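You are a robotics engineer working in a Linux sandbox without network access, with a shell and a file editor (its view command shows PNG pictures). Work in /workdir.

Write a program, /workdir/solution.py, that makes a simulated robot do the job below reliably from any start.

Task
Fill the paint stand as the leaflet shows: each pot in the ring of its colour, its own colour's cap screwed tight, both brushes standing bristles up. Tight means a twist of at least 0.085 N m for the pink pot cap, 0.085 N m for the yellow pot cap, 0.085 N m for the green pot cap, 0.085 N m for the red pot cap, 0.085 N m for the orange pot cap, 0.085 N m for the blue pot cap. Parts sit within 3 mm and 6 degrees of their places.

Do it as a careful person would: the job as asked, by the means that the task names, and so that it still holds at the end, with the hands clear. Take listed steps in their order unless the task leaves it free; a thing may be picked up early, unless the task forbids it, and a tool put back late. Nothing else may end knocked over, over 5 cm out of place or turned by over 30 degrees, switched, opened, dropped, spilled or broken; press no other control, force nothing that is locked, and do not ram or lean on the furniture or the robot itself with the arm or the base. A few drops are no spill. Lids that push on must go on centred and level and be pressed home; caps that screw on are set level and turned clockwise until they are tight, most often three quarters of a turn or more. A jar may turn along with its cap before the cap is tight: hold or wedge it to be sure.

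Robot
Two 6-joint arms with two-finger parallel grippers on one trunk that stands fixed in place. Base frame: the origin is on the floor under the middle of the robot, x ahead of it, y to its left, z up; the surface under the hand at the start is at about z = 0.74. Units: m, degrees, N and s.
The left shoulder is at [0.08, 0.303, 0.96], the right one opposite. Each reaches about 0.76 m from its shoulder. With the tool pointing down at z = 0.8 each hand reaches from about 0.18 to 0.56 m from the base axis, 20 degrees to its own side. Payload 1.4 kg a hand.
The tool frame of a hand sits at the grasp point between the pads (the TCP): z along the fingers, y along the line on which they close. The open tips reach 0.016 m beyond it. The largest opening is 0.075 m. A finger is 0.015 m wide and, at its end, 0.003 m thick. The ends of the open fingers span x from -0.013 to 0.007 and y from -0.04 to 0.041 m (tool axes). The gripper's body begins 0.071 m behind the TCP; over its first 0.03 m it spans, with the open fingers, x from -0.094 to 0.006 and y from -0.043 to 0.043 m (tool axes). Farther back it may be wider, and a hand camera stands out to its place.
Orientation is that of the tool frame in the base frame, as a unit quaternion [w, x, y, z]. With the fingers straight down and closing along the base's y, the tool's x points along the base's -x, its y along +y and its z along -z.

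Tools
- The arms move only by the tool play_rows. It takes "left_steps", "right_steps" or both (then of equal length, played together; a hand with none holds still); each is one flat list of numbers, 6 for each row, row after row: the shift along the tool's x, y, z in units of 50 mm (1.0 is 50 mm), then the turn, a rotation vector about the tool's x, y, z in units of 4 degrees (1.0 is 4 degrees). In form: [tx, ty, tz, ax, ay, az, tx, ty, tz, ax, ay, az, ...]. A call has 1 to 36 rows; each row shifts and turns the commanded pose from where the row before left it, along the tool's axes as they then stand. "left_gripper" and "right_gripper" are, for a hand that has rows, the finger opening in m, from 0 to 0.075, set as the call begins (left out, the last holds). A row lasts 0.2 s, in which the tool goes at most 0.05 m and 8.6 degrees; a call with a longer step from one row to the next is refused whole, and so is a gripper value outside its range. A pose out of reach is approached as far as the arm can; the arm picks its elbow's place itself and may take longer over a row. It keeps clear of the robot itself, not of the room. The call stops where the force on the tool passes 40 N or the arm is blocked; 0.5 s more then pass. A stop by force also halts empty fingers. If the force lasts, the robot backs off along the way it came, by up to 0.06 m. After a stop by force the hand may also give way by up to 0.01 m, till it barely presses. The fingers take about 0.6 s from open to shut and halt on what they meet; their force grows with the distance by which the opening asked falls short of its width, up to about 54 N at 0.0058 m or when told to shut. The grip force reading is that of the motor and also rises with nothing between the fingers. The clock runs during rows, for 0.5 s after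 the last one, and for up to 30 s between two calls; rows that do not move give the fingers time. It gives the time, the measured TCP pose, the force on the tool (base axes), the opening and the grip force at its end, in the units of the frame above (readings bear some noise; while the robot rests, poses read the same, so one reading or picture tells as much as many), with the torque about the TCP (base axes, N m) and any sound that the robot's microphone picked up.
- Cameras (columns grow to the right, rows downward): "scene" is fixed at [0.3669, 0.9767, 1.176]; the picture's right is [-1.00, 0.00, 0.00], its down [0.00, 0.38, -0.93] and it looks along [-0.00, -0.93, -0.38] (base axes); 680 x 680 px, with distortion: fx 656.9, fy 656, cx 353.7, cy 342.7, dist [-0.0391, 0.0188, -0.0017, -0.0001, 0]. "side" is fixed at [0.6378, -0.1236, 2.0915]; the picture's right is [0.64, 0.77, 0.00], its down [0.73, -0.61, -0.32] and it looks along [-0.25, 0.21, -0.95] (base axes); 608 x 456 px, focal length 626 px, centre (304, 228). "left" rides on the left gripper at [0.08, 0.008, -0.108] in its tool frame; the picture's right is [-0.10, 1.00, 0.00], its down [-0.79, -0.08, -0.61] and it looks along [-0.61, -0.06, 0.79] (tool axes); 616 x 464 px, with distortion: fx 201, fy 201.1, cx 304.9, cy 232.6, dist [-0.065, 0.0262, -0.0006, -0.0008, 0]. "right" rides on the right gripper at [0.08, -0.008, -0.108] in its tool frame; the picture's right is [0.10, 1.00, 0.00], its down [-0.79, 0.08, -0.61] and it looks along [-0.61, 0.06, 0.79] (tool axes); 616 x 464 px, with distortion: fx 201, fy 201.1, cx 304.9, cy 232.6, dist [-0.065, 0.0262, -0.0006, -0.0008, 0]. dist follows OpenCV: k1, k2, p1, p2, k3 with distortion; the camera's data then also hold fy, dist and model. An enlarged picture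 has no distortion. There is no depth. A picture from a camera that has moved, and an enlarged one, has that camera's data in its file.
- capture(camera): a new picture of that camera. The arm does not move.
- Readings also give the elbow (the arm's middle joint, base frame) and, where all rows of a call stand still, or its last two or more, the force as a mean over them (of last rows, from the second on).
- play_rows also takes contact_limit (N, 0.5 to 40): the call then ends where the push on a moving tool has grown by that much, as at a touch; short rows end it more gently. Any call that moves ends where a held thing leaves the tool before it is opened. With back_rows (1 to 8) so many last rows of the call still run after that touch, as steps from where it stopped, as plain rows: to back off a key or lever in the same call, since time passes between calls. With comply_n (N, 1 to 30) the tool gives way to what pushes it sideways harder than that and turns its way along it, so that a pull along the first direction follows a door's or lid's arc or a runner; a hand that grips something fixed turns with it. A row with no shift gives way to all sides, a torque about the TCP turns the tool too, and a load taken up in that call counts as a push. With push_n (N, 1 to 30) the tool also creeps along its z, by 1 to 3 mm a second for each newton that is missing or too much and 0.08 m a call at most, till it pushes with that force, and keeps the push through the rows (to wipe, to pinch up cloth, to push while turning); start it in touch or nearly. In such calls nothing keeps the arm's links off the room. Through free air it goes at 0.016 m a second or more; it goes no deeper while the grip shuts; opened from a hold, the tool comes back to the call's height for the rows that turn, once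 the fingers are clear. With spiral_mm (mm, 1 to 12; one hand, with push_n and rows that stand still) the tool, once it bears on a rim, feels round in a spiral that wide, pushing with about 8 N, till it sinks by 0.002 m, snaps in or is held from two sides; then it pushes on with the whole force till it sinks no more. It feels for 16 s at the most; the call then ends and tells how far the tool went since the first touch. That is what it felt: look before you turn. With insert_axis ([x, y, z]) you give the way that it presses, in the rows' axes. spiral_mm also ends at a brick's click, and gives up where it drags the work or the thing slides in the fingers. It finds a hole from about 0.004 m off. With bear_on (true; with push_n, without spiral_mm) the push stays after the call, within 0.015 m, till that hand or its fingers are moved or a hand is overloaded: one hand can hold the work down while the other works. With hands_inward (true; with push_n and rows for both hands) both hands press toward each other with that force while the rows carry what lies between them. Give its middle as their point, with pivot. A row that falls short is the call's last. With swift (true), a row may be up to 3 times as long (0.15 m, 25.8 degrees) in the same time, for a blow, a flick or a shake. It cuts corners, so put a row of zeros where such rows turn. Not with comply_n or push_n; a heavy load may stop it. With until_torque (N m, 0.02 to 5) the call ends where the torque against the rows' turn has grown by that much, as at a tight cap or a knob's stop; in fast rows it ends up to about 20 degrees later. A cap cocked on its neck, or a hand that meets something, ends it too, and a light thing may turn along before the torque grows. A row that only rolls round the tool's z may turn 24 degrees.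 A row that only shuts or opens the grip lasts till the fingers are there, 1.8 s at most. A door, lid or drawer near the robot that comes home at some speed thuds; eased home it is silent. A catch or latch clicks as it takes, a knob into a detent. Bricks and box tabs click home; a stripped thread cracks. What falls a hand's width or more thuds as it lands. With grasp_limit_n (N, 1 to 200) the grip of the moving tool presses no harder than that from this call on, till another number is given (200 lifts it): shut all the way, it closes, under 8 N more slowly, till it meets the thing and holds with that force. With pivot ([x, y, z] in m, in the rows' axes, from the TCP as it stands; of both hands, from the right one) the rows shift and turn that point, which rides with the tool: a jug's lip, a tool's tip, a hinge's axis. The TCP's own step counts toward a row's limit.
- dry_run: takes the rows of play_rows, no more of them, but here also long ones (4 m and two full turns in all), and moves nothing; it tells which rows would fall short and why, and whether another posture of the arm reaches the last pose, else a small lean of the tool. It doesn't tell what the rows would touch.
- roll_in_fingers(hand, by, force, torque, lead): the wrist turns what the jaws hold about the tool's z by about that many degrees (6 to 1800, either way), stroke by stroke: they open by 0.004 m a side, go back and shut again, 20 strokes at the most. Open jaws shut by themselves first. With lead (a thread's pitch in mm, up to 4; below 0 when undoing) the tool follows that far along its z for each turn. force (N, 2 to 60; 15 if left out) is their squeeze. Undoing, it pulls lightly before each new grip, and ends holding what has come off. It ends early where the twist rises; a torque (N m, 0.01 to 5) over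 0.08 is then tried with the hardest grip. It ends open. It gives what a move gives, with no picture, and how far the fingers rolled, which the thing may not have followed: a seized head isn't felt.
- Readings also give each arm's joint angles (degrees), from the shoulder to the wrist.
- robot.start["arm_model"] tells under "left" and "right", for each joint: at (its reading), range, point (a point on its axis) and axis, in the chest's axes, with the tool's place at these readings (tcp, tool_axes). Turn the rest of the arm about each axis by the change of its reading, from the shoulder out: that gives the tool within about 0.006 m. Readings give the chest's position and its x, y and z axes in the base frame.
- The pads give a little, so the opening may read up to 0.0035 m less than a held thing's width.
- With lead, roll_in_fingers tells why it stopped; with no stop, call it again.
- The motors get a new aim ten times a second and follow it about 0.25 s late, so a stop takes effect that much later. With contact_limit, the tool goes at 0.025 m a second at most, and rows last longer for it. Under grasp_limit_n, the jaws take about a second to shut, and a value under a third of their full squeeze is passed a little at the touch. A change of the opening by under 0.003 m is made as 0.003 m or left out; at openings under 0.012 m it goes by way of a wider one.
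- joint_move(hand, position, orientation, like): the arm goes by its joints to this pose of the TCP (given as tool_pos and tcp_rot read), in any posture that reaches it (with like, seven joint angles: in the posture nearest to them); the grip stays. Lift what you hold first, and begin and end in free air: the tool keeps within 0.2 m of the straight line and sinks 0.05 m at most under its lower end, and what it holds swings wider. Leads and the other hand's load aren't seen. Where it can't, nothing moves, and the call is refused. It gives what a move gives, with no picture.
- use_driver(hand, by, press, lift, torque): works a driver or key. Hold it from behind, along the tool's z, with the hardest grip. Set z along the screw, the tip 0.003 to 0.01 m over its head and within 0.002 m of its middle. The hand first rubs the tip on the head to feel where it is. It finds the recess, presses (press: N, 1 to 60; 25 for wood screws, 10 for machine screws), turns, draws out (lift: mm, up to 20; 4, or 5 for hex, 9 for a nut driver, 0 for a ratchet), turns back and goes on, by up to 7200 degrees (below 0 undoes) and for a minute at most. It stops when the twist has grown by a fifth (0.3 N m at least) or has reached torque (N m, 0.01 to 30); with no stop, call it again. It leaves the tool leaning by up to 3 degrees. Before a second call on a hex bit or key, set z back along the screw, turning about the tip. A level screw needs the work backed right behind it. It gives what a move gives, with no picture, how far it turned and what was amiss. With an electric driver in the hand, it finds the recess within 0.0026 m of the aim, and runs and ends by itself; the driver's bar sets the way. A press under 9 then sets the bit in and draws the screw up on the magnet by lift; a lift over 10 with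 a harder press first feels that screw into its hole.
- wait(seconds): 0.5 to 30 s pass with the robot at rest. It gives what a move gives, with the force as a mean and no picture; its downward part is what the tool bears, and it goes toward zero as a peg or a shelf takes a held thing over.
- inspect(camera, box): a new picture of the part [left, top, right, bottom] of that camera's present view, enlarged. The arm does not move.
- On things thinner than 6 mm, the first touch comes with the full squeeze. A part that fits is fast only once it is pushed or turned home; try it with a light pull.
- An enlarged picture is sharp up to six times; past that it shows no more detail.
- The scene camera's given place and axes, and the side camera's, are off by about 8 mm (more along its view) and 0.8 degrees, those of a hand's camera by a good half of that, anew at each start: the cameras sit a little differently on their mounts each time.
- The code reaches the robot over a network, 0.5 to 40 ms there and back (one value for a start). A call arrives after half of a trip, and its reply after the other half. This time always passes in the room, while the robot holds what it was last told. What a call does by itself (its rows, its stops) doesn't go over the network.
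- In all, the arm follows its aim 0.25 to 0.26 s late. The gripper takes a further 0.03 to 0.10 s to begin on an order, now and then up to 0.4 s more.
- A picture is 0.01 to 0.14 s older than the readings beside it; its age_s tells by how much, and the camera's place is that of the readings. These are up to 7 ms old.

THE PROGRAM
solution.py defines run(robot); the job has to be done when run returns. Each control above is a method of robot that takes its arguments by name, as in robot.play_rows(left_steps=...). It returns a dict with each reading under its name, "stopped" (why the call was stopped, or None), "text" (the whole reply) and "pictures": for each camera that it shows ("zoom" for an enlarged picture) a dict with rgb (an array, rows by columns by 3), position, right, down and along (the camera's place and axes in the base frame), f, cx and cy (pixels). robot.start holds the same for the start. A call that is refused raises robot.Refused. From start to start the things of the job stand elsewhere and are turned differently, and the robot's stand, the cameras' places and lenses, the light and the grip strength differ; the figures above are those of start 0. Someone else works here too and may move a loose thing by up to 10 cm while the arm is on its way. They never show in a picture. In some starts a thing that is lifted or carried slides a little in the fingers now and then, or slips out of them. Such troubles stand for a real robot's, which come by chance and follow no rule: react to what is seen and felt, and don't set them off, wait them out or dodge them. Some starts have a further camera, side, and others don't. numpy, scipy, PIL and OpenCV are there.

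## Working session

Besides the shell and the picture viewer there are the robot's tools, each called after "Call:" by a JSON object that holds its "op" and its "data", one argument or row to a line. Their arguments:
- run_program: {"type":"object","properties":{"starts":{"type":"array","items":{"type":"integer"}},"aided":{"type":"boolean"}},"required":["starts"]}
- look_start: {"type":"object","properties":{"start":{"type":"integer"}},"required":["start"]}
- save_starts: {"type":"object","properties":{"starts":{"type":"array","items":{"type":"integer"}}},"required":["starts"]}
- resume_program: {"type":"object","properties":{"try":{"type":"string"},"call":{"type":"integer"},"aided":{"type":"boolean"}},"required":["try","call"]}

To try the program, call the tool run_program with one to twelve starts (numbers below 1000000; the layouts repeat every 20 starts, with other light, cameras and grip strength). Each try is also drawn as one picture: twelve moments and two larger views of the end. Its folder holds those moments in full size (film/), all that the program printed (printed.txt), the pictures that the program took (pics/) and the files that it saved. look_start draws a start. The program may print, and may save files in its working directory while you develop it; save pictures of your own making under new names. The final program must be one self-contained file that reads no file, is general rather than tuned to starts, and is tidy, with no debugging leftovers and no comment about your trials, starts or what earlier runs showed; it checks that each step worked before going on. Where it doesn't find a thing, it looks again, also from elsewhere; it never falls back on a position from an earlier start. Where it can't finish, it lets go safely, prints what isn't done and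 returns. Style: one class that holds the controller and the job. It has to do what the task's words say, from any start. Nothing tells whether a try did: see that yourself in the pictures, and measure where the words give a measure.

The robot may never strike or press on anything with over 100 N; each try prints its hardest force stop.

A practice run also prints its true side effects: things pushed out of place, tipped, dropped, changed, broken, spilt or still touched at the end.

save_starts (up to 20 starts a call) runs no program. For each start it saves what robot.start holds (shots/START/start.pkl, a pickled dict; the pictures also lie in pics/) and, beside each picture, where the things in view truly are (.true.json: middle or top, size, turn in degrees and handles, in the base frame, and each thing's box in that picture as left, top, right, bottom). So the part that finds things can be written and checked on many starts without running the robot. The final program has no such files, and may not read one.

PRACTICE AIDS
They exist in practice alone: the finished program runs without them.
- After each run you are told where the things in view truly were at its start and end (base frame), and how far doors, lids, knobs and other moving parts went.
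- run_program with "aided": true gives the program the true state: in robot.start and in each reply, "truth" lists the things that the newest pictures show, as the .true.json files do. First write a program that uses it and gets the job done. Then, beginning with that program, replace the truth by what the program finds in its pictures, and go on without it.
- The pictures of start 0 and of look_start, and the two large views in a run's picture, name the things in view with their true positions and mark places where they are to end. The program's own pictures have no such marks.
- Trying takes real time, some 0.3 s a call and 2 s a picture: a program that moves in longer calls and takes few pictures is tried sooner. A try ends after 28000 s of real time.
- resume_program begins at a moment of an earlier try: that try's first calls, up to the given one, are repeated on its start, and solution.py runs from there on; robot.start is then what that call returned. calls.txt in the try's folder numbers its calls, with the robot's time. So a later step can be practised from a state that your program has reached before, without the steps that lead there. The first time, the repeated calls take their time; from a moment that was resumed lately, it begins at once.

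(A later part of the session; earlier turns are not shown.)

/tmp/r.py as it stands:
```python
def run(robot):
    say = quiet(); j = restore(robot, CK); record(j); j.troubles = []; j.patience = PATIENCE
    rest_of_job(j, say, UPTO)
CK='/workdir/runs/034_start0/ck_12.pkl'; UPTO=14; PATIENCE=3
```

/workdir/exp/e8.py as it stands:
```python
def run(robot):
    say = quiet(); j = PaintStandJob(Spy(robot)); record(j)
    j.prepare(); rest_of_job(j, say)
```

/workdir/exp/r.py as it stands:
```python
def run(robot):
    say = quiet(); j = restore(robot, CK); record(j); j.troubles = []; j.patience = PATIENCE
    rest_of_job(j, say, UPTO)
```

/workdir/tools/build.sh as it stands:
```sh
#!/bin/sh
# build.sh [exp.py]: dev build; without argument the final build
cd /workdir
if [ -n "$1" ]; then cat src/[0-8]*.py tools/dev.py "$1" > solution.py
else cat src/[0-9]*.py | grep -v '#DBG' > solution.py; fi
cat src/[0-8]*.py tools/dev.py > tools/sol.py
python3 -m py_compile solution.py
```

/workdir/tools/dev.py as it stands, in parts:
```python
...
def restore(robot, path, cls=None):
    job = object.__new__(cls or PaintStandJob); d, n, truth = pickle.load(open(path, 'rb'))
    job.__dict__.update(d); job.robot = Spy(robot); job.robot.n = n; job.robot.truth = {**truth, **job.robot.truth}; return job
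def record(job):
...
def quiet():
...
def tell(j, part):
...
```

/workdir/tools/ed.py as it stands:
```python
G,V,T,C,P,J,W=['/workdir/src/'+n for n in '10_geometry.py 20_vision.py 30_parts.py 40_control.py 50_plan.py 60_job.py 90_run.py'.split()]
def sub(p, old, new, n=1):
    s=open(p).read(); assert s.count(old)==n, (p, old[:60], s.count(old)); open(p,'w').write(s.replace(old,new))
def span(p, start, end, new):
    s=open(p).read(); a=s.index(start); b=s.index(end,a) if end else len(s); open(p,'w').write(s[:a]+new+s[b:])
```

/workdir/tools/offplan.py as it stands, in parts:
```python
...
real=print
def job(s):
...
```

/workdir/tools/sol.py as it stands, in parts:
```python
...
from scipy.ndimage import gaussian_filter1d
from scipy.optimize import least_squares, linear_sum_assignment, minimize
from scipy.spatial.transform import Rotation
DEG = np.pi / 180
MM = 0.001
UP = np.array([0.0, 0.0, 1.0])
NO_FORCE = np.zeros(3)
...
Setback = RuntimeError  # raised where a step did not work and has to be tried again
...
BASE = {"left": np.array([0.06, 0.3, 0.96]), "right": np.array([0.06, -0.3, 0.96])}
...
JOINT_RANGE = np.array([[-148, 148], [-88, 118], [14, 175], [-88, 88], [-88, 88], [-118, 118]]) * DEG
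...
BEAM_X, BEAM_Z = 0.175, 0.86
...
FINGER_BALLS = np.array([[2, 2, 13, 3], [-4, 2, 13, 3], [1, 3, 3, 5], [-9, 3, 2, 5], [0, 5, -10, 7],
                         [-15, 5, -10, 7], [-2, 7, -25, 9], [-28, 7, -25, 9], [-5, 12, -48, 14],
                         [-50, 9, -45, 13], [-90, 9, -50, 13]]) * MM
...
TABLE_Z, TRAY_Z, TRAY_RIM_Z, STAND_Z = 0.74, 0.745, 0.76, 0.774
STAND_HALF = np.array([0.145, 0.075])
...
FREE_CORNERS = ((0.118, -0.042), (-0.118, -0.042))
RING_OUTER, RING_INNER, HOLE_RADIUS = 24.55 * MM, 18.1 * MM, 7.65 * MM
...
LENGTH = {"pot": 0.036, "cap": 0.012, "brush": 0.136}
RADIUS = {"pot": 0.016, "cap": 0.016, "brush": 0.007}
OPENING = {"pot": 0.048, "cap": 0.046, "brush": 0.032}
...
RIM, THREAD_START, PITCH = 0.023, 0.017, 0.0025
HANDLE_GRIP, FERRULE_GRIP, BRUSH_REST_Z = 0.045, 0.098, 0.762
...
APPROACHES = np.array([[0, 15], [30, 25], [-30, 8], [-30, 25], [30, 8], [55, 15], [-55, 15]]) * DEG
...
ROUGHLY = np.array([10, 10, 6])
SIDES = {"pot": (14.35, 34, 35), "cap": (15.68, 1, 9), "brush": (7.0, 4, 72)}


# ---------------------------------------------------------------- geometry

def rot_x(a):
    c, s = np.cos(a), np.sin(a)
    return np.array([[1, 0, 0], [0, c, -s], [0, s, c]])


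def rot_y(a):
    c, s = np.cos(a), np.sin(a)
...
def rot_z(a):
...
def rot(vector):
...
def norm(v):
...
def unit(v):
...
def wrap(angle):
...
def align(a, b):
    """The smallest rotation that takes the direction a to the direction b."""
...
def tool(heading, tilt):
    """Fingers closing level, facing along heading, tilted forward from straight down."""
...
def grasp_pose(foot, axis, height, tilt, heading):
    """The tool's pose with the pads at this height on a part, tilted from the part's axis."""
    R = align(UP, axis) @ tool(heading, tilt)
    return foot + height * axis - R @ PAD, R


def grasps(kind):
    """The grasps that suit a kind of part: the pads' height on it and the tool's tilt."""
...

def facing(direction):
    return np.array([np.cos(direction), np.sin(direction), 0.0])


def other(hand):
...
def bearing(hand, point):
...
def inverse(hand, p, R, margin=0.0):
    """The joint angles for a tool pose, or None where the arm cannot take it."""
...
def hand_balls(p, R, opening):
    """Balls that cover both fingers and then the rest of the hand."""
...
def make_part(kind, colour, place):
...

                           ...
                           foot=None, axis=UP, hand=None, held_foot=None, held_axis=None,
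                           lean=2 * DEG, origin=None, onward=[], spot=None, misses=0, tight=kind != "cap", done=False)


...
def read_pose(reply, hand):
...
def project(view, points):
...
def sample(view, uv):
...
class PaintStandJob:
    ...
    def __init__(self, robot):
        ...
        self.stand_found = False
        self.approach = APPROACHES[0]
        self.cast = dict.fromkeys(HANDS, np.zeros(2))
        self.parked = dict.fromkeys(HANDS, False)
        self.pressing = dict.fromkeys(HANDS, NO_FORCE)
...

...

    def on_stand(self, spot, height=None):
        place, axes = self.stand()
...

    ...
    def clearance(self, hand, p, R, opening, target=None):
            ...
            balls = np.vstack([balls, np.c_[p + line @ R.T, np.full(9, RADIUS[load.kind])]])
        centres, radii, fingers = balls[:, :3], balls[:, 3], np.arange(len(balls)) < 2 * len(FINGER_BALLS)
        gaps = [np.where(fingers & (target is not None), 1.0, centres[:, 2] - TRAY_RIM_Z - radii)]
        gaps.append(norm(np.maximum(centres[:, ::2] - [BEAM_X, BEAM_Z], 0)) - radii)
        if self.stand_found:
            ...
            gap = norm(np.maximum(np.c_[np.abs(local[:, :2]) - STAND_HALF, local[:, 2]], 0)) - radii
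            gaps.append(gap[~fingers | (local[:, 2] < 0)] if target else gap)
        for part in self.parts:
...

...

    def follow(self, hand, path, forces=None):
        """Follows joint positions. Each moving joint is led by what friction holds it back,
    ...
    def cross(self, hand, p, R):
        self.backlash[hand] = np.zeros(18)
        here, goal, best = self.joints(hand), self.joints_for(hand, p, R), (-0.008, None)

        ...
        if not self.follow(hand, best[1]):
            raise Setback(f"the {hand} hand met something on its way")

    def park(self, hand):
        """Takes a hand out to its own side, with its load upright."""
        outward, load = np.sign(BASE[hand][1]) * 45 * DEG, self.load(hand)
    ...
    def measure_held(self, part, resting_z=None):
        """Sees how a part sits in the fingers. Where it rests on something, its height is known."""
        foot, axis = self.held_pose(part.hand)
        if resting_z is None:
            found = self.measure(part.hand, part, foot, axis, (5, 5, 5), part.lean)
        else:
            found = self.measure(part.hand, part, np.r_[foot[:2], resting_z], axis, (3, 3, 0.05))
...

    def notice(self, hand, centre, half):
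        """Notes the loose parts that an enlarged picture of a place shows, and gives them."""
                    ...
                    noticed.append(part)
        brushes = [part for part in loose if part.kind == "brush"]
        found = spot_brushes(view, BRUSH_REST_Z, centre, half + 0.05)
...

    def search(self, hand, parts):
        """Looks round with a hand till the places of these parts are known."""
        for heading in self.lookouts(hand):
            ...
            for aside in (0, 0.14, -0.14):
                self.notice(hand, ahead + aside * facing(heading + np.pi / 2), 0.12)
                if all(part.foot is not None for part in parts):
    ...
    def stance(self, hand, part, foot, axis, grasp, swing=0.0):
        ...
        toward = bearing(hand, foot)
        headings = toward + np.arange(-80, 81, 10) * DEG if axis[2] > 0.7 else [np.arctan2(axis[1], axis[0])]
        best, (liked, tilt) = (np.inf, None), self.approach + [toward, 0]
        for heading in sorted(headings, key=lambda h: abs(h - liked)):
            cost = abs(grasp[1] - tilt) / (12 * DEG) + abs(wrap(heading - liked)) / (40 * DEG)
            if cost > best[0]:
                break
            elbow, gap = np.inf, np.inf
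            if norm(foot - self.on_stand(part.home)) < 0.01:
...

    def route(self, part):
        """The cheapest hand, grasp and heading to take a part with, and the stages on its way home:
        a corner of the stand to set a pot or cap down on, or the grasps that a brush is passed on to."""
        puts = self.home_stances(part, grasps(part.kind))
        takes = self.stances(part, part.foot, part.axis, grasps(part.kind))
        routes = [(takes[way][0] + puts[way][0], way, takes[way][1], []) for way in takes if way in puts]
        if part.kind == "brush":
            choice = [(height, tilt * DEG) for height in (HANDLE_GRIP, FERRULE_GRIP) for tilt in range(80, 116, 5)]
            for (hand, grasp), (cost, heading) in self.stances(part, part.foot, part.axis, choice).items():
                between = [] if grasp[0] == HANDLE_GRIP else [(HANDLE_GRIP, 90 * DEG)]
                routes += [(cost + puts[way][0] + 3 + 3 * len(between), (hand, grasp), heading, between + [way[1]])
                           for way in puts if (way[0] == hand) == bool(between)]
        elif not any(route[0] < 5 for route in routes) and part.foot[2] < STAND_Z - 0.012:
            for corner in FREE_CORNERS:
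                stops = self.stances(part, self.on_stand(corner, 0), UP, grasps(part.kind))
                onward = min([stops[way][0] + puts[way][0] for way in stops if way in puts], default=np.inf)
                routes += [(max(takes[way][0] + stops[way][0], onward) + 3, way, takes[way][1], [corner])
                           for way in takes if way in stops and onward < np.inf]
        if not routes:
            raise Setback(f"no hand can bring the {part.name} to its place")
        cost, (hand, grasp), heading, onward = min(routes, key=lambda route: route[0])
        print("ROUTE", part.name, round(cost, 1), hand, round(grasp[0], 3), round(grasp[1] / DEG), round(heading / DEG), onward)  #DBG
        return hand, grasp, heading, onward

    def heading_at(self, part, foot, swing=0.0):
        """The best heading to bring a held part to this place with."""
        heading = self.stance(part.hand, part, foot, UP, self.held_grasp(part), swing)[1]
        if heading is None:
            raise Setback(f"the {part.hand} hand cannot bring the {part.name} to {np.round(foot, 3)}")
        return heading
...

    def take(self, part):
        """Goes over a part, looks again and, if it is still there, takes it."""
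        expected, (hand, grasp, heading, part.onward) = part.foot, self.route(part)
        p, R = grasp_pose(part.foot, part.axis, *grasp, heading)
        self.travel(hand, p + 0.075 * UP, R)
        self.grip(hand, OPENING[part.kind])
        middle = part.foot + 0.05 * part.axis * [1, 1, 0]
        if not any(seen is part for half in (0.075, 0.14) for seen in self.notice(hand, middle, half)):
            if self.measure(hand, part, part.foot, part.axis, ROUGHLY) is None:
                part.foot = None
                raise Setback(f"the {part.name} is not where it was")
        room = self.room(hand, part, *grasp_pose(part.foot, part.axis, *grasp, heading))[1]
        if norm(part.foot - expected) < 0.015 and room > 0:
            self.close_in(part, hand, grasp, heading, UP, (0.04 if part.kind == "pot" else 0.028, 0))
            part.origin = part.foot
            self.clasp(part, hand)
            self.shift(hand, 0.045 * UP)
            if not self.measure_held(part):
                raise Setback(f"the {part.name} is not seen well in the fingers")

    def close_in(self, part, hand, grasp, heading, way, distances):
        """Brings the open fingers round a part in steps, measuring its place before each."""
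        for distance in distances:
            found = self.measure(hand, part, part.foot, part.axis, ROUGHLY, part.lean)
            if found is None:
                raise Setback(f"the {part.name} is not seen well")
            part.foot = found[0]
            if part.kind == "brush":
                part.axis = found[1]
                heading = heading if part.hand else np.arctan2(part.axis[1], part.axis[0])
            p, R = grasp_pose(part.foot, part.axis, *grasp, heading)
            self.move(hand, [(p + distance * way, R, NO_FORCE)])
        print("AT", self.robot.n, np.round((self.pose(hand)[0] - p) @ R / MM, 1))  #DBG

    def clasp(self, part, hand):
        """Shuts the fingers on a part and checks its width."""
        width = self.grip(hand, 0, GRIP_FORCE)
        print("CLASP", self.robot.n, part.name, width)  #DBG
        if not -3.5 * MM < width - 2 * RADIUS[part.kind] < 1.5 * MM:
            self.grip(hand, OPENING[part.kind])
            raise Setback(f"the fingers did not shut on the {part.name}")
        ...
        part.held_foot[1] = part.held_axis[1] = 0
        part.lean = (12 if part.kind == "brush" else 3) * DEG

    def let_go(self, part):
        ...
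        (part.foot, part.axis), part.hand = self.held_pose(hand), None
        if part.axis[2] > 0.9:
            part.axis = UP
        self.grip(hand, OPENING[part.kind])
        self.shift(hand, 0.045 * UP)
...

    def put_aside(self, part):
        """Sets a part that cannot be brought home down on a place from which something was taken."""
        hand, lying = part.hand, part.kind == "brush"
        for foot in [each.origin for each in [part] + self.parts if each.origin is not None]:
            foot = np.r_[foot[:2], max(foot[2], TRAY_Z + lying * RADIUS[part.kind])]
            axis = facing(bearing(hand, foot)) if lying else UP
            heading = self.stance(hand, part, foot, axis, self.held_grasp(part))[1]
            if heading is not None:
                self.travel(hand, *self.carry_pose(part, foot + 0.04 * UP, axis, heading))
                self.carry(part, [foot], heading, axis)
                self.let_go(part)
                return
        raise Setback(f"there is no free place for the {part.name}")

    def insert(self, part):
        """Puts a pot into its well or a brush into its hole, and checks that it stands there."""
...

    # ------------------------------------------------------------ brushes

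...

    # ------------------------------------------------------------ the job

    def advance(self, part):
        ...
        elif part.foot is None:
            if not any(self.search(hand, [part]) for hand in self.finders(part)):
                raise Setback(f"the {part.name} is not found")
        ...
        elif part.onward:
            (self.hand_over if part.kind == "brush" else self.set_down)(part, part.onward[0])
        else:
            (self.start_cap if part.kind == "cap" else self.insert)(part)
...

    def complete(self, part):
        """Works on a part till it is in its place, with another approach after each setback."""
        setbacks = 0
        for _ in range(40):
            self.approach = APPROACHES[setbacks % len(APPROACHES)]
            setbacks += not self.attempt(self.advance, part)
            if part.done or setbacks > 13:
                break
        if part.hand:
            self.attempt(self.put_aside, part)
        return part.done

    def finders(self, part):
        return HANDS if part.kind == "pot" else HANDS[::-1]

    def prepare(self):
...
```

```bash
cd /workdir/tools && cp -r ../src ../ck/src_v1 && python3 - <<'E'
from ed import *
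sub(G,"from scipy.optimize import least_squares,","from scipy.optimize import differential_evolution, least_squares,")
sub(G,'''SIDES = {"pot": (14.35, 34, 35), "cap": (15.68, 1, 9), "brush": (7.0, 4, 72)}
''','''SIDES = {"pot": (14.35, 34, 35), "cap": (15.68, 1, 9), "brush": (7.0, 4, 72)}

# A fallen pot or cap is matched as a cylinder of this radius and half length. Its surface has three zones, with
# borders that count along its profile from the edge of its foot, and with shares of paint, black, white and other.
CYLINDERS = {"pot": (0.0143, 0.017), "cap": (0.0157, 0.006)}
BORDERS = {"pot": (0.003, 0.0175), "cap": (-0.0017, 0.0164)}
SHARES = {"pot": ((0.7, 0.07, 0.15, 0.08), (0.35, 0.15, 0.42, 0.08), (0.87, 0.03, 0.06, 0.04)),
          "cap": ((0.7, 0.12, 0.08, 0.1), (0.02, 0.85, 0.07, 0.06), (0.45, 0.08, 0.42, 0.05))}
LEANS = ((0, 63 * DEG), (80 * DEG, 100 * DEG), (150 * DEG, np.pi))
LEVEL = np.cos(12 * DEG)
''')
sub(G,'''    R = align(UP, axis) @ tool(heading, tilt)
''','''    R = align(UP, axis) @ tool(heading, tilt) if axis[2] > -0.9 else align(-UP, axis) @ tool(heading, tilt - np.pi)
''')
sub(G,'''def facing(direction):''','''def grasps_from_above(part, tilts):
    """The grasps that take a part as it lies, with the tool at these tilts, to pass it on."""
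    lean = np.arccos(part.axis[2])
    heights = {"brush": (HANDLE_GRIP, FERRULE_GRIP), "cap": (0.005,), "pot": (0.009 if lean > LEANS[0][1] else 0.02,)}
    return [(height, tilt + side * lean) for height in heights[part.kind] for side in (1, -1) for tilt in tilts]


def level_headings(axis, near):
    """The headings at which the fingers close level on a part with this axis, the nearest first."""
    if abs(axis[2]) > LEVEL:
        headings = near + np.arange(-180, 180, 10) * DEG
    else:
        headings = np.arctan2(axis[1], axis[0]) + np.array([0, np.pi])
    return sorted(headings, key=lambda heading: abs(wrap(heading - near)))


def facing(direction):''')
sub(G,"lean=2 * DEG, origin=None, onward=[], spot=None,","lean=2 * DEG, onward=[], spot=None,")
s=open(T).read()
s+='''

def colour_classes(view, points, colour, well, filled):
    """What shows at these points: 0 this paint, 1 black, 2 white or grey, 3 something else, 4 nothing that tells.

    The paint of the ring round this well tells nothing, nor that of its pot, if it is filled."""
    rgb, rays = sample(view, project(view, points)), points - view.p
    level, tint = rgb.max(-1) / np.percentile(view.rgb[::4, ::4].max(-1), 80), norm(chroma(rgb) - view.cast)
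    off = [norm(view.p + rays * (middle[2] - view.p[2]) / rays[..., 2:] - middle)
           for middle in well + np.outer([0, RIM / 2, RIM], UP)]
    known = (off[0] > RING_INNER - MM) & (off[0] < RING_OUTER + 2 * MM) | filled & (np.min(off, 0) < RING_INNER)
    paint = paint_mask(rgb, view.cast, colour)
    return np.select([(level == 0) | paint & known, paint, (level < 0.45) & (tint < 0.5), tint < 0.22], [4, 0, 1, 2], 3)


def zones_met(kind, rays, middles, axes):
    """For cylinders with these middles and axes, the zone that each ray from the origin meets first; 3 for none."""
    radius, half = CYLINDERS[kind]
    rise, level = axes @ rays.T + 1e-9, (middles * axes).sum(1)[:, None]
    a, b, c = 1 - rise ** 2 + 1e-8, middles @ rays.T - level * rise, norm(middles)[:, None] ** 2 - level ** 2
    chord = np.sqrt(np.maximum(b * b - a * (c - radius ** 2), 0)) / a
    entry = np.maximum(b / a - chord, level / rise - half / np.abs(rise))
    met = entry < np.minimum(b / a + chord, level / rise + half / np.abs(rise))
    height, inward = entry * rise - level, radius - np.sqrt(np.abs(c - 2 * b * entry + a * entry ** 2))
    return np.where(met, np.digitize(half + height + np.sign(height) * inward, BORDERS[kind]), 3)


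def fit_fallen(view, kind, colour, well, guess, flatness):
    """The best match for a pot or cap in any posture, with its middle near the guess: score, foot and axis.

    flatness is what a match loses if the part neither stands nor lies flat."""
    offsets = np.arange(-24, 25) * 1.5 * MM
    plane = np.array([(x, y, 0) for x in offsets for y in offsets])
    points = guess + plane @ align(-UP, unit(guess - view.p)).T
    classes, rays = colour_classes(view, points, colour, well, kind == "cap"), unit(points - view.p)
    around = np.bincount(classes[norm(plane) > 0.03], minlength=5)[:4] + 1
    odds = np.pad(np.log(SHARES[kind] / (around / around.sum() + 0.05)), (0, 1))[:, classes]

    def unpack(x, y, z, lean, turn):
        way = guess - view.p + np.stack([x, y, 0 * z], -1)
        axis = np.stack([np.sin(lean) * np.cos(turn), np.sin(lean) * np.sin(turn), np.cos(lean)], -1)
        return way + way * (z / way[..., 2])[..., None], axis

    def cost(v):
        score = odds[zones_met(kind, rays, *unpack(*v)), np.arange(len(rays))].sum(1)
        return (v[2] / (2 * MM)) ** 2 + flatness * np.abs(np.sin(2 * v[3])) - score

    fits = [differential_evolution(cost, [(-0.015, 0.015), (-0.015, 0.015), (-0.025, 0.025), leans, (-4, 4)], seed=0,
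                                   popsize=10, maxiter=40, tol=0.002, polish=False, vectorized=True, updating="deferred")
            for leans in LEANS]
    best = min(fits, key=lambda fit: fit.fun)
    middle, axis = unpack(*best.x)
    if abs(axis[2]) > LEVEL:
        axis = np.sign(axis[2]) * UP
    return -best.fun, view.p + middle - axis * LENGTH[kind] / 2, axis
'''
open(T,'w').write(s)

sub(C,'''        self.approach = APPROACHES[0]
''','''        self.approach = APPROACHES[0]
        self.emptied = []
''')
sub(C,'''        centres, radii, fingers = balls[:, :3], balls[:, 3], np.arange(len(balls)) < 2 * len(FINGER_BALLS)
        gaps = [np.where(fingers & (target is not None), 1.0, centres[:, 2] - TRAY_RIM_Z - radii)]
''','''        centres, radii = balls[:, :3], balls[:, 3]
        tips = ((centres - p) @ R[:, 2] > -0.035) & (target is not None)
        gaps = [(centres[:, 2] - TRAY_RIM_Z - radii)[~tips]]
''')
sub(C,"gaps.append(gap[~fingers | (local[:, 2] < 0)] if target else gap)","gaps.append(gap[~tips | (local[:, 2] < 0)])")
sub(C,'''    def on_stand(self, spot, height=None):''','''    def over_stand(self, point, margin=0.0):
        return (np.abs(self.in_stand_frame(point)[:2]) < STAND_HALF + margin).all()

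    def on_stand(self, spot, height=None):''')
sub(C,'''    def follow(self, hand, path, forces=None):''','''    def on_course(self, hand):
        """Whether a hand is where it was sent. If not, the commanded pose is set anew, since a row
        that falls short moves it without a word."""
        aimed = inverse(hand, *self.aim[hand], -10 * DEG)
        print("COURSE", None if aimed is None else np.round(np.abs(aimed - self.joints(hand)).max() / DEG, 2))  #DBG
        if aimed is not None and np.abs(aimed - self.joints(hand)).max() < 1.6 * DEG:
            return True
        reply = self.robot.joint_move(hand=hand, position=self.now[hand + "_tool_pos"],
                                      orientation=self.now[hand + "_tcp_rot"], like=self.now[hand + "_joint angles"])
        self.aim[hand] = read_pose(self.now, hand)
        self.note(reply)
        return False

    def follow(self, hand, path, forces=None):''')
sub(C,'''        self.backlash[hand] = np.zeros(18)
        here, goal''','''        self.on_course(hand)
        self.backlash[hand] = np.zeros(18)
        here, goal''')
sub(C,'''            raise Setback(f"the {hand} hand met something on its way")
''','''            raise Setback(f"the {hand} hand met something on its way")
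        if not self.on_course(hand):
            raise Setback(f"the {hand} hand fell short of {np.round(p, 3)}")
''')
sub(C,'''        foot, axis = self.held_pose(part.hand)
        if resting_z is None:''','''        foot, axis = self.held_pose(part.hand)
        if part.kind != "brush" and abs(self.held_grasp(part)[1] - 25 * DEG) > 45 * DEG:
            return True
        if resting_z is None:''')
sub(C,'''        """Sees how a part sits in the fingers. Where it rests on something, its height is known."""''','''        """Sees how a part sits in the fingers, unless it is a pot or cap that is not held from its top.
        Where it rests on something, its height is known."""''')

span(P,"    def notice(self, hand, centre, half):","        brushes = [part for part in loose",'''    def notice(self, hand, centre, half, wanted=None):
        """Notes the loose parts that an enlarged picture of a place shows, and gives them.
        A wanted pot or cap that does not stand there is looked for in any posture."""
        view, noticed = self.look(hand, centre + half * circle(8)), []
        loose = [part for part in self.parts if not part.hand and part.spot is None]
        matches = []
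        for kind, floor in product(("pot", "cap"), (TRAY_Z, STAND_Z)[:1 + self.over_stand(centre, half)]):
            parts = [part for part in loose if part.kind == kind]
            found = spot_upright(view, kind, [part.colour for part in parts], floor, centre, half)
            matches += [(*found[part.colour], part) for part in parts]
        for score, foot, part in sorted(matches, key=lambda match: -match[0]):
            alone = all(seen is not part and norm(seen.foot - foot) > 0.025 for seen in noticed)
            if score > 0.6 and alone and self.over_stand(foot) == (foot[2] > TRAY_RIM_Z):
                if fit_part(view, part.kind, part.colour, foot, UP, ROUGHLY * MM, 2 * DEG):
                    part.foot, part.axis = foot, UP
                    noticed.append(part)
        if wanted and wanted.kind != "brush" and not any(seen is wanted for seen in noticed):
            noticed += [wanted] * self.notice_fallen(view, wanted, centre, half)
''')
sub(P,'''    def search(self, hand, parts):
        """Looks round with a hand till the places of these parts are known."""''','''    def notice_fallen(self, view, part, centre, half):
        """Matches a pot or cap in any posture with the largest patches of its paint; tells whether it is found."""
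        grid, well = plan_view(view, STAND_Z + 0.01, centre, half, 2 * MM)[0], self.on_stand(part.home, 0)
        paint = colour_classes(view, grid, part.colour, well, part.kind == "cap") == 0
        share = cv2.GaussianBlur(paint.astype(np.float32), (0, 0), 4)
        peaks = (share == cv2.dilate(share, np.ones((17, 17)))) & (share > 0.15)
        best = (250, None, None)
        for guess in grid[peaks][np.argsort(-share[peaks])][:3]:
            flatness = 30 if part.kind == "cap" or self.over_stand(guess) else 200
            if not self.over_stand(guess):
                ray = guess - view.p
                guess = view.p + ray * (TRAY_Z - 2 * MM + CYLINDERS[part.kind][1] - view.p[2]) / ray[2]
            best = max(best, fit_fallen(view, part.kind, part.colour, well, guess, flatness), key=lambda fit: fit[0])
        if best[1] is not None:
            part.foot, part.axis = best[1:]
            print("FALLEN", self.robot.n, part.name, round(best[0]), np.round(part.foot + part.axis * LENGTH[part.kind] / 2, 3), np.round(part.axis, 2))  #DBG
        return best[1] is not None

    def search(self, hand, parts, wanted=None):
        """Looks round with a hand till the places of these parts are known."""''')
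sub(P,"self.notice(hand, ahead + aside * facing(heading + np.pi / 2), 0.12)","self.notice(hand, ahead + aside * facing(heading + np.pi / 2), 0.12, wanted)")
sub(P,'''        headings = toward + np.arange(-80, 81, 10) * DEG if axis[2] > 0.7 else [np.arctan2(axis[1], axis[0])]
        best, (liked, tilt) = (np.inf, None), self.approach + [toward, 0]
        for heading in sorted(headings, key=lambda h: abs(h - liked)):
''','''        best, (liked, tilt) = (np.inf, None), self.approach + [toward, 0]
        widest = (85 if abs(axis[2]) > LEVEL else 115) * DEG
        headings = [heading for heading in level_headings(axis, toward) if abs(wrap(heading - toward)) < widest]
        for heading in sorted(headings, key=lambda heading: abs(wrap(heading - liked))):
''')
span(P,"    def route(self, part):","    def heading_at(",'''    def route(self, part):
        """The cheapest hand, grasp and heading to take a part with, and the stages on its way home:
        to be passed on to another grasp, or to be set down on a corner of the stand."""
        choice, upright = grasps(part.kind), part.axis[2] > LEVEL
        puts, takes = self.home_stances(part, choice), self.stances(part, part.foot, part.axis, choice)
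        routes = [(takes[way][0] + puts[way][0], way, takes[way][1], []) for way in takes if way in puts]
        endings = [(cost, way, []) for way, (cost, _) in puts.items()]
        parked = upright and part.foot[2] > STAND_Z - 0.008 and routes
        if part.kind != "brush" and not parked and not any(route[0] < 5 for route in routes):
            for corner in FREE_CORNERS:
                stops, stages = self.stances(part, self.on_stand(corner, 0), UP, choice), [("set down", corner)]
                rest = min([stops[way][0] + puts[way][0] for way in stops if way in puts], default=np.inf)
                endings += [(max(cost, rest) + 3, way, stages) for way, (cost, _) in stops.items()]
                routes += [(max(takes[way][0] + stops[way][0], rest) + 3, way, takes[way][1], stages)
                           for way in takes if way in stops]
        if not upright:
            choice = grasps_from_above(part, self.approach[1] + np.arange(-25, 26, 5) * DEG)
            for (hand, grasp), (cost, heading) in self.stances(part, part.foot, part.axis, choice).items():
                between = [("pass", (HANDLE_GRIP, 90 * DEG))] * (grasp[0] == FERRULE_GRIP)
                routes += [(cost + rest + 3 + 3 * len(between), (hand, grasp), heading, between + [("pass", way[1])] + stages)
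                           for rest, way, stages in endings if (way[0] == hand) == bool(between)]
        routes = [route for route in routes if route[0] < np.inf]
        if not routes:
            raise Setback(f"no hand can bring the {part.name} to its place")
        cost, (hand, grasp), heading, onward = min(routes, key=lambda route: route[0])
        print("ROUTE", part.name, round(cost, 1), hand, round(grasp[0], 3), round(grasp[1] / DEG), round(heading / DEG), [(a, np.round(b, 3)) for a, b in onward])  #DBG
        return hand, grasp, heading, onward

''')

span(J,"    def take(self, part):","    def clasp(",'''    def take(self, part):
        """Goes over a part, looks again and, if it still lies as it did, takes it."""
        foot, axis, (hand, grasp, heading, part.onward) = part.foot, part.axis, self.route(part)
        p, R = grasp_pose(foot, axis, *grasp, heading)
        self.travel(hand, p + 0.075 * UP, R)
        self.grip(hand, OPENING[part.kind])
        middle = foot + axis * [1, 1, 0] * 0.37 * LENGTH[part.kind]
        if not any(seen is part for half in (0.075, 0.14) for seen in self.notice(hand, middle, half, part)):
            if self.measure(hand, part, foot, axis, ROUGHLY) is None:
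                part.foot = None
                raise Setback(f"the {part.name} is not where it was")
        heading = level_headings(part.axis, heading)[0]
        p, R = grasp_pose(part.foot, part.axis, *grasp, heading)
        if norm(part.foot - foot) > 0.015 or part.axis @ axis < np.cos(20 * DEG) or self.room(hand, part, p, R)[1] <= 0:
            return
        if part.kind == "brush" or part.axis[2] > LEVEL:
            self.close_in(part, hand, grasp, heading, UP, (0.04 if part.kind == "pot" else 0.028, 0))
        else:
            self.move(hand, [(p + 0.045 * UP, R, NO_FORCE)])
            self.reach(hand, p, R)
        self.clasp(part, hand)
        self.emptied.append((part.foot, part.axis))
        self.shift(hand, 0.045 * UP)
        if not self.measure_held(part):
            raise Setback(f"the {part.name} is not seen well in the fingers")

    def close_in(self, part, hand, grasp, heading, way, distances):
        """Brings the open fingers round a part in steps, measuring its place before each."""
        for distance in distances:
            found = self.measure(hand, part, part.foot, part.axis, ROUGHLY, part.lean)
            if found is None:
                raise Setback(f"the {part.name} is not seen well")
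            part.foot = found[0]
            if part.kind == "brush" or part.hand:
                part.axis = found[1]
                heading = heading if part.hand else level_headings(part.axis, heading)[0]
            p, R = grasp_pose(part.foot, part.axis, *grasp, heading)
            self.reach(hand, p + distance * way, R)

    def reach(self, hand, p, R):
        """Goes straight to a pose, and back again if something is in the way."""
        start = self.pose(hand)
        arrived = self.move(hand, [(p, R, NO_FORCE)])
        print("AT", self.robot.n, np.round((self.pose(hand)[0] - p) @ R / MM, 1))  #DBG
        if not arrived or norm(self.pose(hand)[0] - p) > 9 * MM:
            self.move(hand, [(*start, NO_FORCE)])
            raise Setback(f"something is in the way of the {hand} hand")

''')
span(J,"    def put_aside(self, part):","    def insert(",'''    def put_aside(self, part):
        """Puts a part that is not getting home back where it lay, or where something else stood."""
        hand, places = part.hand, self.emptied[-1:]
        for foot in [foot for foot, axis in self.emptied if axis[2] > LEVEL and not self.over_stand(foot)]:
            places.append((foot + 0.01 * UP, facing(bearing(hand, foot))) if part.kind == "brush" else (foot, UP))
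        for foot, axis in places:
            heading = self.stance(hand, part, foot, axis, self.held_grasp(part))[1]
            if heading is not None:
                self.travel(hand, *self.carry_pose(part, foot + 0.04 * UP, axis, heading))
                self.carry(part, [foot], heading, axis)
                self.let_go(part)
                return
        raise Setback(f"there is no free place for the {part.name}")

''')
sub(J,'''        if part.axis[2] > 0.9:
            part.axis = UP
''','''        if abs(part.axis[2]) > 0.9:
            part.axis = np.sign(part.axis[2]) * UP
''')
span(J,"    # ------------------------------------------------------------ brushes","    # ------------------------------------------------------------ the job",'''    # ------------------------------------------------------------ from hand to hand

    def meeting(self, part, grasp):
        """Where a part is best passed on to this grasp: its foot and axis, and each hand's heading."""
        ways = ((part.hand, self.held_grasp(part)), (other(part.hand), grasp))
        sides = np.sign([BASE[hand][1] for hand, _ in ways])

        def unpack(v):
            return np.array([0.36, 0, 0.96]) + 0.15 * v[:3], rot(np.r_[v[3:5], 0]) @ UP, v[5:] - 1.4 * sides

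        def cost(v):
            foot, axis, headings = unpack(v)
            margins, balls = [(foot[2] - 0.9) * 10 + 0.4, (foot[0] - 0.3) * 10 + 0.4], []
            for (hand, way), heading, side in zip(ways, headings, sides):
                p, R = grasp_pose(foot, axis, *way, heading)
                balls.append(hand_balls(p, R, OPENING[part.kind]))
                margins += [0.2 - side * R[1, 2], (balls[-1][:, 0].min() - BEAM_X) * 10]
                for q in (inverse(hand, p - back * R[:, 2], R, -np.pi) for back in (0, 0.07)):
                    margins += [-2] if q is None else [*(q - JOINT_RANGE[:, 0]), *(JOINT_RANGE[:, 1] - q), q[2] - 0.6]
            a, b = balls[0][:, None], balls[1]
            margins.append((norm(a[..., :3] - b[:, :3]) - a[..., 3] - b[:, 3]).min() * 20)
            return np.exp(-8 * np.array(margins)).sum() + 0.01 * v @ v

        guesses = np.random.default_rng(0).normal(size=(1500, 7)) * [0.3, 0.3, 0.3, 0.8, 0.8, 1.5, 1.5]
        best = min((minimize(cost, guess, method="Powell", options={"xtol": 0.02, "ftol": 0.01})
                    for guess in sorted(guesses, key=cost)[:4]), key=lambda fit: fit.fun)
        print("MEET", round(best.fun, 2), unpack(best.x))  #DBG
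        if best.fun > 2:
            raise Setback(f"the {part.name} cannot be passed on")
        return unpack(best.x)

    def hand_over(self, part, grasp):
        """Passes a part to the other hand in the air."""
        giver, taker = part.hand, other(part.hand)
        foot, axis, headings = self.meeting(part, grasp)
        self.travel(giver, *self.carry_pose(part, foot, axis, headings[0]))
        self.measure_held(part)
        part.foot, part.axis = self.held_pose(giver)
        p, R = grasp_pose(part.foot, part.axis, *grasp, headings[1])
        self.grip(taker, OPENING[part.kind])
        self.travel(taker, p - 0.07 * R[:, 2], R)
        self.close_in(part, taker, grasp, headings[1], -R[:, 2], (0.03, 0))
        self.clasp(part, taker)
        part.onward.pop(0)
        self.grip(giver, OPENING[part.kind])
        self.shift(giver, -0.07 * self.pose(giver)[1][:, 2])
        self.park(giver)
        self.measure_held(part)

''')
sub(J,"self.search(hand, [part]) for hand","self.search(hand, [part], part) for hand")
sub(J,'''            (self.hand_over if part.kind == "brush" else self.set_down)(part, part.onward[0])
''','''            stage, where = part.onward[0]
            (self.hand_over if stage == "pass" else self.set_down)(part, where)
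''')
span(J,"    def complete(self, part):","    def finders(",'''    def complete(self, part):
        """Works on a part till it is in its place, with another approach after each setback,
        and with a new grasp after three of them in a row."""
        setbacks = in_hand = 0
        for _ in range(45):
            self.approach = APPROACHES[setbacks % len(APPROACHES)]
            failed = not (self.attempt(self.put_aside, part) if in_hand == 3 else self.attempt(self.advance, part))
            setbacks, in_hand = setbacks + failed, in_hand + failed if part.hand else 0
            if part.done or setbacks > 15:
                break
        if part.hand:
            self.attempt(self.put_aside, part)
        return part.done

''')
sub(J,'''        part.lean = (12 if part.kind == "brush" else 3) * DEG''','''        part.lean = (3 if part.kind != "brush" and part.axis[2] > LEVEL else 12) * DEG''')
E
cd /workdir && tools/build.sh exp/e8.py && cd tools && time python3 offplan.py 0 1 3 9 13
```

```text
0 [0.39 0.14] l15 l15 l15 l15 l15 l15 l15/l15:100 r20/l15:100 l15/l15:100 l25/l15:100 l25/l15:100 l15/l15:100 r80* r70
1 [0.54 0.04] l20 l30 l40 l15 l20 l30 r20/l20:100 r35/l30:100 r15*/l40:80 r25/l15:100 r15*/l20:100 l40/l35:100 r95* r95*
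3 [0.38 0.04] l15 l15 l15 l15 l15 l15 r25/l15:100 r15/l15:100 r15/l15:100 r20/l15:100 r15/l15:100 r15/l15:100 r80* r70
9 [0.57 0.04] l45 l30 l25 l45 l30 l25 r15*/l45:70 r25*/l35:100 r20*/l20:100 r40/r45:80 r35/l35:100 r25/l20:100 r90* r95*
13 [ 0.57 -0.02] l10* l40 l35 l40 l30 l20 r40/r40:90 r40/l45:80 r40/l35:100 r25/r25:100 r25/r30:100 r30/l25:100 r90** r80*
real	0m53.505s
user	0m53.405s
sys	0m0.120s
```

```bash
cd /workdir/tools && cat > t20.py <<'E'
from offplan import *
import sol,time
sol.print=lambda *a,**k: None
rng=np.random.default_rng(int(sys.argv[1]))
for s in map(int,sys.argv[2:]):
    j,T=job(s); c=T['paint stand']; j.state[36:]=[*c['centre'][:2],c['yaw']*DEG]; j.stand_found=True; j.robot.truth=T
    for case in ('side','side','well','inv','cap','cap','brush','brush'):
        for p in j.parts: p.foot,p.axis=true_part(j,p); p.hand=None; p.spot=None; p.done=False
        k={'cap':6+rng.integers(6),'brush':12+rng.integers(2)}.get(case,rng.integers(6)); p=j.parts[k]
        for q in j.parts[:k]: q.spot=q.home.copy(); q.foot=j.on_stand(q.spot); q.axis=UP; q.done=True
        az=rng.uniform(-np.pi,np.pi)
        while True:
            m=p.foot+(j.on_stand(p.home)-p.foot)*rng.uniform(0,1)+rng.normal(size=3)*.04
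            if case=='well' or (not j.over_stand(m,.025+.04*(case=='brush')) and all(q is p or norm((q.foot-m)[:2])>.045 for q in j.parts)): break
        if case=='well': p.axis=rot_z(az)@rot_y(48*DEG)@UP; m=j.on_stand(p.home,.01)+.009*facing(az)
        elif case in('side','brush'): p.axis=facing(az); m[2]=.743+RADIUS[p.kind]
        else: p.axis=-UP; m[2]=.743+LENGTH[p.kind]/2
        p.foot=m-p.axis*LENGTH[p.kind]/2; t=f'{s} {case} {np.round(m[:2],2)} az {round(az/DEG)}:'; t0=time.time()
        try:
            hand,grasp,hd,on=j.route(p); t+=f' {hand[0]}{round(grasp[1]/DEG)} h{grasp[0]:.3f} hd{round(hd/DEG)}'
            P,R=grasp_pose(p.foot,p.axis,*grasp,hd); p.hand,p.held_foot,p.held_axis=hand,(p.foot-P)@R,p.axis@R
            for st,w in on:
                if st!='pass': t+=' corner'; continue
                out=[]; sol.print=lambda *a,**k: out.append(a)
                f,ax,hs=j.meeting(p,w); t+=f' >{round(w[1]/DEG)} cost {out[-1][1]} up {ax[2]:.1f}'
                P,R=grasp_pose(f,ax,*w,hs[1]); p.hand,p.held_foot,p.held_axis=other(p.hand),(f-P)@R,ax@R
        except RuntimeError as e: t+=' FAIL '+str(e)[:30]+str(out[-1][1] if 'passed' in str(e) else '')
        real(t,f'{time.time()-t0:.0f}s',flush=True)
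E
(python3 t20.py 1 0 9 > /tmp/a.txt &  python3 t20.py 2 1 13 > /tmp/b.txt; wait); cat /tmp/a.txt /tmp/b.txt
```

```text
0 side [0.34 0.3 ] az -128: l-50 h0.009 hd52 >30 cost 1.08 up 0.4 2s
0 side [0.52 0.17] az 166: l-65 h0.009 hd346 >20 cost 0.25 up 0.2 2s
0 well [0.42 0.07] az -158: l0 h0.021 hd22 0s
0 inv [0.5  0.28] az 3: l-140 h0.009 hd-3 >20 cost 0.22 up 0.0 2s
0 cap [ 0.29 -0.13] az -81: r170 h0.005 hd36 >15 cost 0.2 up 0.4 3s
0 cap [ 0.37 -0.08] az -103: l-145 h0.005 hd-51 >15 cost 0.26 up 0.1 3s
0 brush [ 0.34 -0.17] az -28: r80 h0.045 hd-28 >45 cost 0.04 up 0.8 1s
0 brush [ 0.3  -0.14] az 81: l-55 h0.045 hd261 >45 cost 0.22 up 0.8 1s
9 side [0.61 0.23] az 59: l130 h0.009 hd59 >50 cost 0.07 up 0.6 1s
9 side [0.54 0.23] az -19: l100 h0.009 hd-19 >40 cost 0.3 up 0.8 1s
9 well [0.57 0.01] az 28: r83 h0.020 hd28 >35 cost 1.84 up 0.9 1s
9 inv [0.54 0.26] az 150: l-140 h0.009 hd-5 >45 cost 0.23 up -0.0 2s
9 cap [ 0.41 -0.13] az 9: r170 h0.005 hd26 >20 cost 0.17 up 0.4 2s
9 cap [ 0.52 -0.08] az -135: r-145 h0.005 hd26 >35 cost 0.28 up -0.0 2s
9 brush [ 0.5  -0.13] az 171: r-55 h0.045 hd351 >45 cost 0.21 up 0.8 1s
9 brush [ 0.4 -0.3] az -50: r75 h0.098 hd-50 0s
1 side [0.53 0.26] az 113: l-50 h0.009 hd293 FAIL the green pot cannot be passed2.56 1s
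1 side [0.52 0.16] az -24: l95 h0.009 hd-24 >20 cost 0.16 up 0.7 1s
1 well [0.55 0.02] az 70: r88 h0.020 hd70 >30 cost 0.71 up 0.8 1s
1 inv [0.45 0.14] az 126: r-145 h0.009 hd68 >20 cost 0.21 up -0.1 3s
1 cap [ 0.56 -0.07] az 33: r-140 h0.005 hd24 >40 cost 0.27 up -0.1 2s
1 cap [ 0.46 -0.14] az 37: r-145 h0.005 hd22 >35 cost 0.28 up -0.0 2s
1 brush [ 0.51 -0.16] az 43: r90 h0.045 hd43 >45 cost 0.03 up 0.9 1s
1 brush [ 0.46 -0.36] az 2: r80 h0.045 hd2 >55 cost 0.05 up 0.8 2s
13 side [0.5  0.16] az -176: l-50 h0.009 hd4 >40 cost 1.97 up 0.6 1s
13 side [0.48 0.24] az -178: l-50 h0.009 hd2 >25 cost 1.31 up 0.4 1s
13 well [ 0.61 -0.07] az 147: l0 h0.021 hd327 corner 1s
13 inv [0.48 0.15] az -157: r-140 h0.009 hd47 >35 cost 0.27 up 0.0 2s
13 cap [ 0.47 -0.07] az -161: r-145 h0.005 hd29 >25 cost 0.38 up 0.0 3s
13 cap [ 0.52 -0.24] az 17: r-145 h0.005 hd8 >35 cost 0.28 up -0.0 3s
13 brush [ 0.4 -0.2] az 51: r80 h0.045 hd51 >45 cost 0.04 up 0.8 1s
13 brush [ 0.41 -0.23] az 46: r80 h0.045 hd46 >45 cost 0.04 up 0.8 1s
```

```bash
cd /workdir/tools && python3 - <<'E'
from ed import *
span(G,"def grasps_from_above(","def level_headings(",'''def grasps_from_above(part):
    """The grasps that take a part as it lies, to pass it on."""
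    lean = np.arccos(part.axis[2])
    heights = {"brush": (HANDLE_GRIP, FERRULE_GRIP), "cap": (0.005,), "pot": (0.009 if lean > LEANS[0][1] else 0.015,)}
    return list(product(heights[part.kind], np.add.outer([lean, -lean], np.arange(-10, 41, 5) * DEG).ravel()))


''')
span(P,"        for heading in sorted(headings, key=","            elbow, gap = np.inf",'''        for heading in sorted(headings, key=lambda heading: abs(wrap(heading - liked))):
            fingers = grasp_pose(foot, axis, *grasp, heading)[1][:, 2]
            cost = abs(np.arctan2(fingers @ facing(heading), -fingers[2]) - tilt) / (12 * DEG)
            cost += abs(wrap(heading - liked)) / (40 * DEG)
            if cost > best[0]:
                continue
''')
sub(P,'''            choice = grasps_from_above(part, self.approach[1] + np.arange(-25, 26, 5) * DEG)
''','''            choice = grasps_from_above(part)
''')
sub(P,'''                routes += [(cost + rest + 3 + 3 * len(between), (hand, grasp), heading, between + [("pass", way[1])] + stages)
''','''                cost += 7 + 3 * len(between)
                routes += [(cost + rest, (hand, grasp), heading, between + [("pass", way[1])] + stages)
''')
sub('/workdir/tools/dev.py',"job.__dict__.update(d);","job.emptied = []; job.__dict__.update(d);")
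E
cd /workdir && cat > exp/r2.py <<'E'
def run(robot):
    say = quiet(); j = restore(robot, CK); record(j); j.troubles = []; j.patience = 5
    part = j.parts[K]; j.tag = part.name
    for p in j.parts: p.onward = []
    try:
        j.complete(part); tell(j, part)
    except KeyboardInterrupt: pass
    say('DONE', part.done, j.robot.n, [(n, t.replace('the ', '')) for n, t in j.troubles])
E
cat > tools/res2.sh <<'E'
#!/bin/sh
# res2.sh RUN K: build a resume from the drop checkpoint of part K
cd /workdir; (cat exp/r2.py; echo "CK='/workdir/runs/$1/ck_drop$2.pkl'; K=$2") > /tmp/r.py; tools/build.sh /tmp/r.py; grep "CHECKPOINT drop$2 " runs/$1/log.txt
E
chmod +x tools/res2.sh; tools/res2.sh 045_start139 0; cd tools;  (python3 t20.py 1 0 9 > /tmp/a.txt &  python3 t20.py 2 1 13 > /tmp/b.txt; wait); cat /tmp/a.txt /tmp/b.txt | grep -v "inv\| cap "; (python3 offplan.py 0 1 2 3 4 5 6 7 8 9 > /tmp/a.txt & python3 offplan.py 10 11 12 13 14 15 16 17 18 19 > /tmp/b.txt; wait); cat /tmp/a.txt /tmp/b.txt | awk '{print $1,$(NF-1),$NF, ($0 ~ /FAIL/ ? "FAIL":"")}' | tr '\n' ';'
```

```text
CHECKPOINT drop0 73
0 side [0.34 0.3 ] az -128: l-75 h0.009 hd52 >30 cost 0.24 up 0.6 2s
0 side [0.52 0.17] az 166: l-75 h0.009 hd346 >20 cost 0.22 up 0.6 2s
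0 well [0.42 0.07] az -158: l0 h0.021 hd22 1s
0 brush [ 0.34 -0.17] az -28: r105 h0.045 hd-28 >45 cost 0.02 up 0.8 1s
0 brush [ 0.3  -0.14] az 81: l-70 h0.045 hd261 >45 cost 0.11 up 0.7 1s
9 side [0.61 0.23] az 59: l130 h0.009 hd59 >50 cost 0.07 up 0.6 2s
9 side [0.54 0.23] az -19: l105 h0.009 hd-19 >40 cost 0.17 up 0.8 1s
9 well [0.57 0.01] az 28: r83 h0.015 hd28 >35 cost 1.69 up 0.9 1s
9 brush [ 0.5  -0.13] az 171: r-75 h0.045 hd351 >45 cost 0.11 up 0.7 1s
9 brush [ 0.4 -0.3] az -50: r75 h0.098 hd-50 0s
1 side [0.53 0.26] az 113: l-75 h0.009 hd293 >20 cost 0.22 up 0.6 2s
1 side [0.52 0.16] az -24: l105 h0.009 hd-24 >20 cost 0.11 up 0.7 2s
1 well [0.55 0.02] az 70: r83 h0.015 hd70 >30 cost 1.45 up 0.8 1s
1 brush [ 0.51 -0.16] az 43: r105 h0.045 hd43 >45 cost 0.02 up 0.8 1s
1 brush [ 0.46 -0.36] az 2: r105 h0.045 hd2 >55 cost 0.02 up 0.9 1s
13 side [0.5  0.16] az -176: l-75 h0.009 hd4 >40 cost 0.26 up 0.1 2s
13 side [0.48 0.24] az -178: l-75 h0.009 hd2 >25 cost 0.23 up 0.5 2s
13 well [ 0.61 -0.07] az 147: l0 h0.021 hd327 corner 1s
13 brush [ 0.4 -0.2] az 51: r105 h0.045 hd51 >45 cost 0.02 up 0.8 1s
13 brush [ 0.41 -0.23] az 46: r105 h0.045 hd46 >45 cost 0.02 up 0.8 1s
0 r105* r70 ;1 r105* r105* ;2 r105* r105* ;3 r105* r70 ;4 r105* r105* ;5 r105* r105** ;6 r105* r75 ;7 r105* r105* ;8 r70 r70 ;9 r105* r105* ;10 r105* r105* ;11 r105* r105** ;12 r105* r70 ;13 r105** r105* ;14 r70 r70 ;15 r105* r105* ;16 r70 r70 ;17 r105* r105* ;18 r105** r105* ;19 r105* r105* ;
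```

Call:
{"op": "resume_program", "data": {
  "try": "runs/045_start139",
  "call": 73,
  "aided": true
}}

```text
start 139: the program ran to its end; ended at 193 s after 59 calls; force stops 0; side effects: none; picture: runs/047_start139/film.png
truly, at the start (base frame, m): paint stand middle [0.432, 0.183, 0.757], turned -16.0 degrees; pink paint pot middle [0.515, 0.47, 0.763], turned -40.0 degrees; yellow paint pot middle [0.355, 0.47, 0.763], turned -140.0 degrees; green paint pot middle [0.419, 0.485, 0.763], turned -55.0 degrees; red paint pot middle [0.515, 0.38, 0.763], turned -15.0 degrees; orange paint pot middle [0.355, 0.38, 0.763], turned -115.0 degrees; blue paint pot middle [0.453, 0.431, 0.763], turned -88.0 degrees; chubby brush middle [0.433, -0.197, 0.762], turned -92.0 degrees; chubby brush middle [0.432, -0.243, 0.762], turned -92.0 degrees; pink pot cap middle [0.37, -0.147, 0.751], turned -132.0 degrees; yellow pot cap middle [0.522, -0.151, 0.751], turned -52.0 degrees; green pot cap middle [0.432, -0.094, 0.751], turned -112.0 degrees; red pot cap middle [0.356, -0.092, 0.751], turned -152.0 degrees; orange pot cap middle [0.446, -0.149, 0.751], turned -92.0 degrees; blue pot cap middle [0.508, -0.096, 0.751], turned -72.0 degrees; green plug middle [0.527, -0.377, 0.746], turned -90.0 degrees
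truly, at the end (base frame, m): paint stand middle [0.432, 0.183, 0.757], turned -16.0 degrees; pink paint pot middle [0.515, 0.47, 0.763], turned -40.0 degrees; yellow paint pot middle [0.355, 0.47, 0.763], turned -140.0 degrees; green paint pot middle [0.502, 0.199, 0.779], turned 0.0 degrees; red paint pot middle [0.515, 0.38, 0.763], turned -15.0 degrees; orange paint pot middle [0.355, 0.38, 0.763], turned -115.0 degrees; blue paint pot middle [0.453, 0.431, 0.763], turned -87.0 degrees; chubby brush middle [0.433, -0.197, 0.762], turned -92.0 degrees; chubby brush middle [0.432, -0.243, 0.762], turned -92.0 degrees; pink pot cap middle [0.37, -0.147, 0.751], turned -132.0 degrees; yellow pot cap middle [0.522, -0.151, 0.751], turned -52.0 degrees; green pot cap middle [0.432, -0.094, 0.751], turned -112.0 degrees; red pot cap middle [0.356, -0.092, 0.751], turned -152.0 degrees; orange pot cap middle [0.446, -0.149, 0.751], turned -92.0 degrees; blue pot cap middle [0.508, -0.096, 0.751], turned -72.0 degrees; paint set leaflet middle [0.731, 0.171, 0.873], turned -90.0 degrees
DONE True 132 []
```

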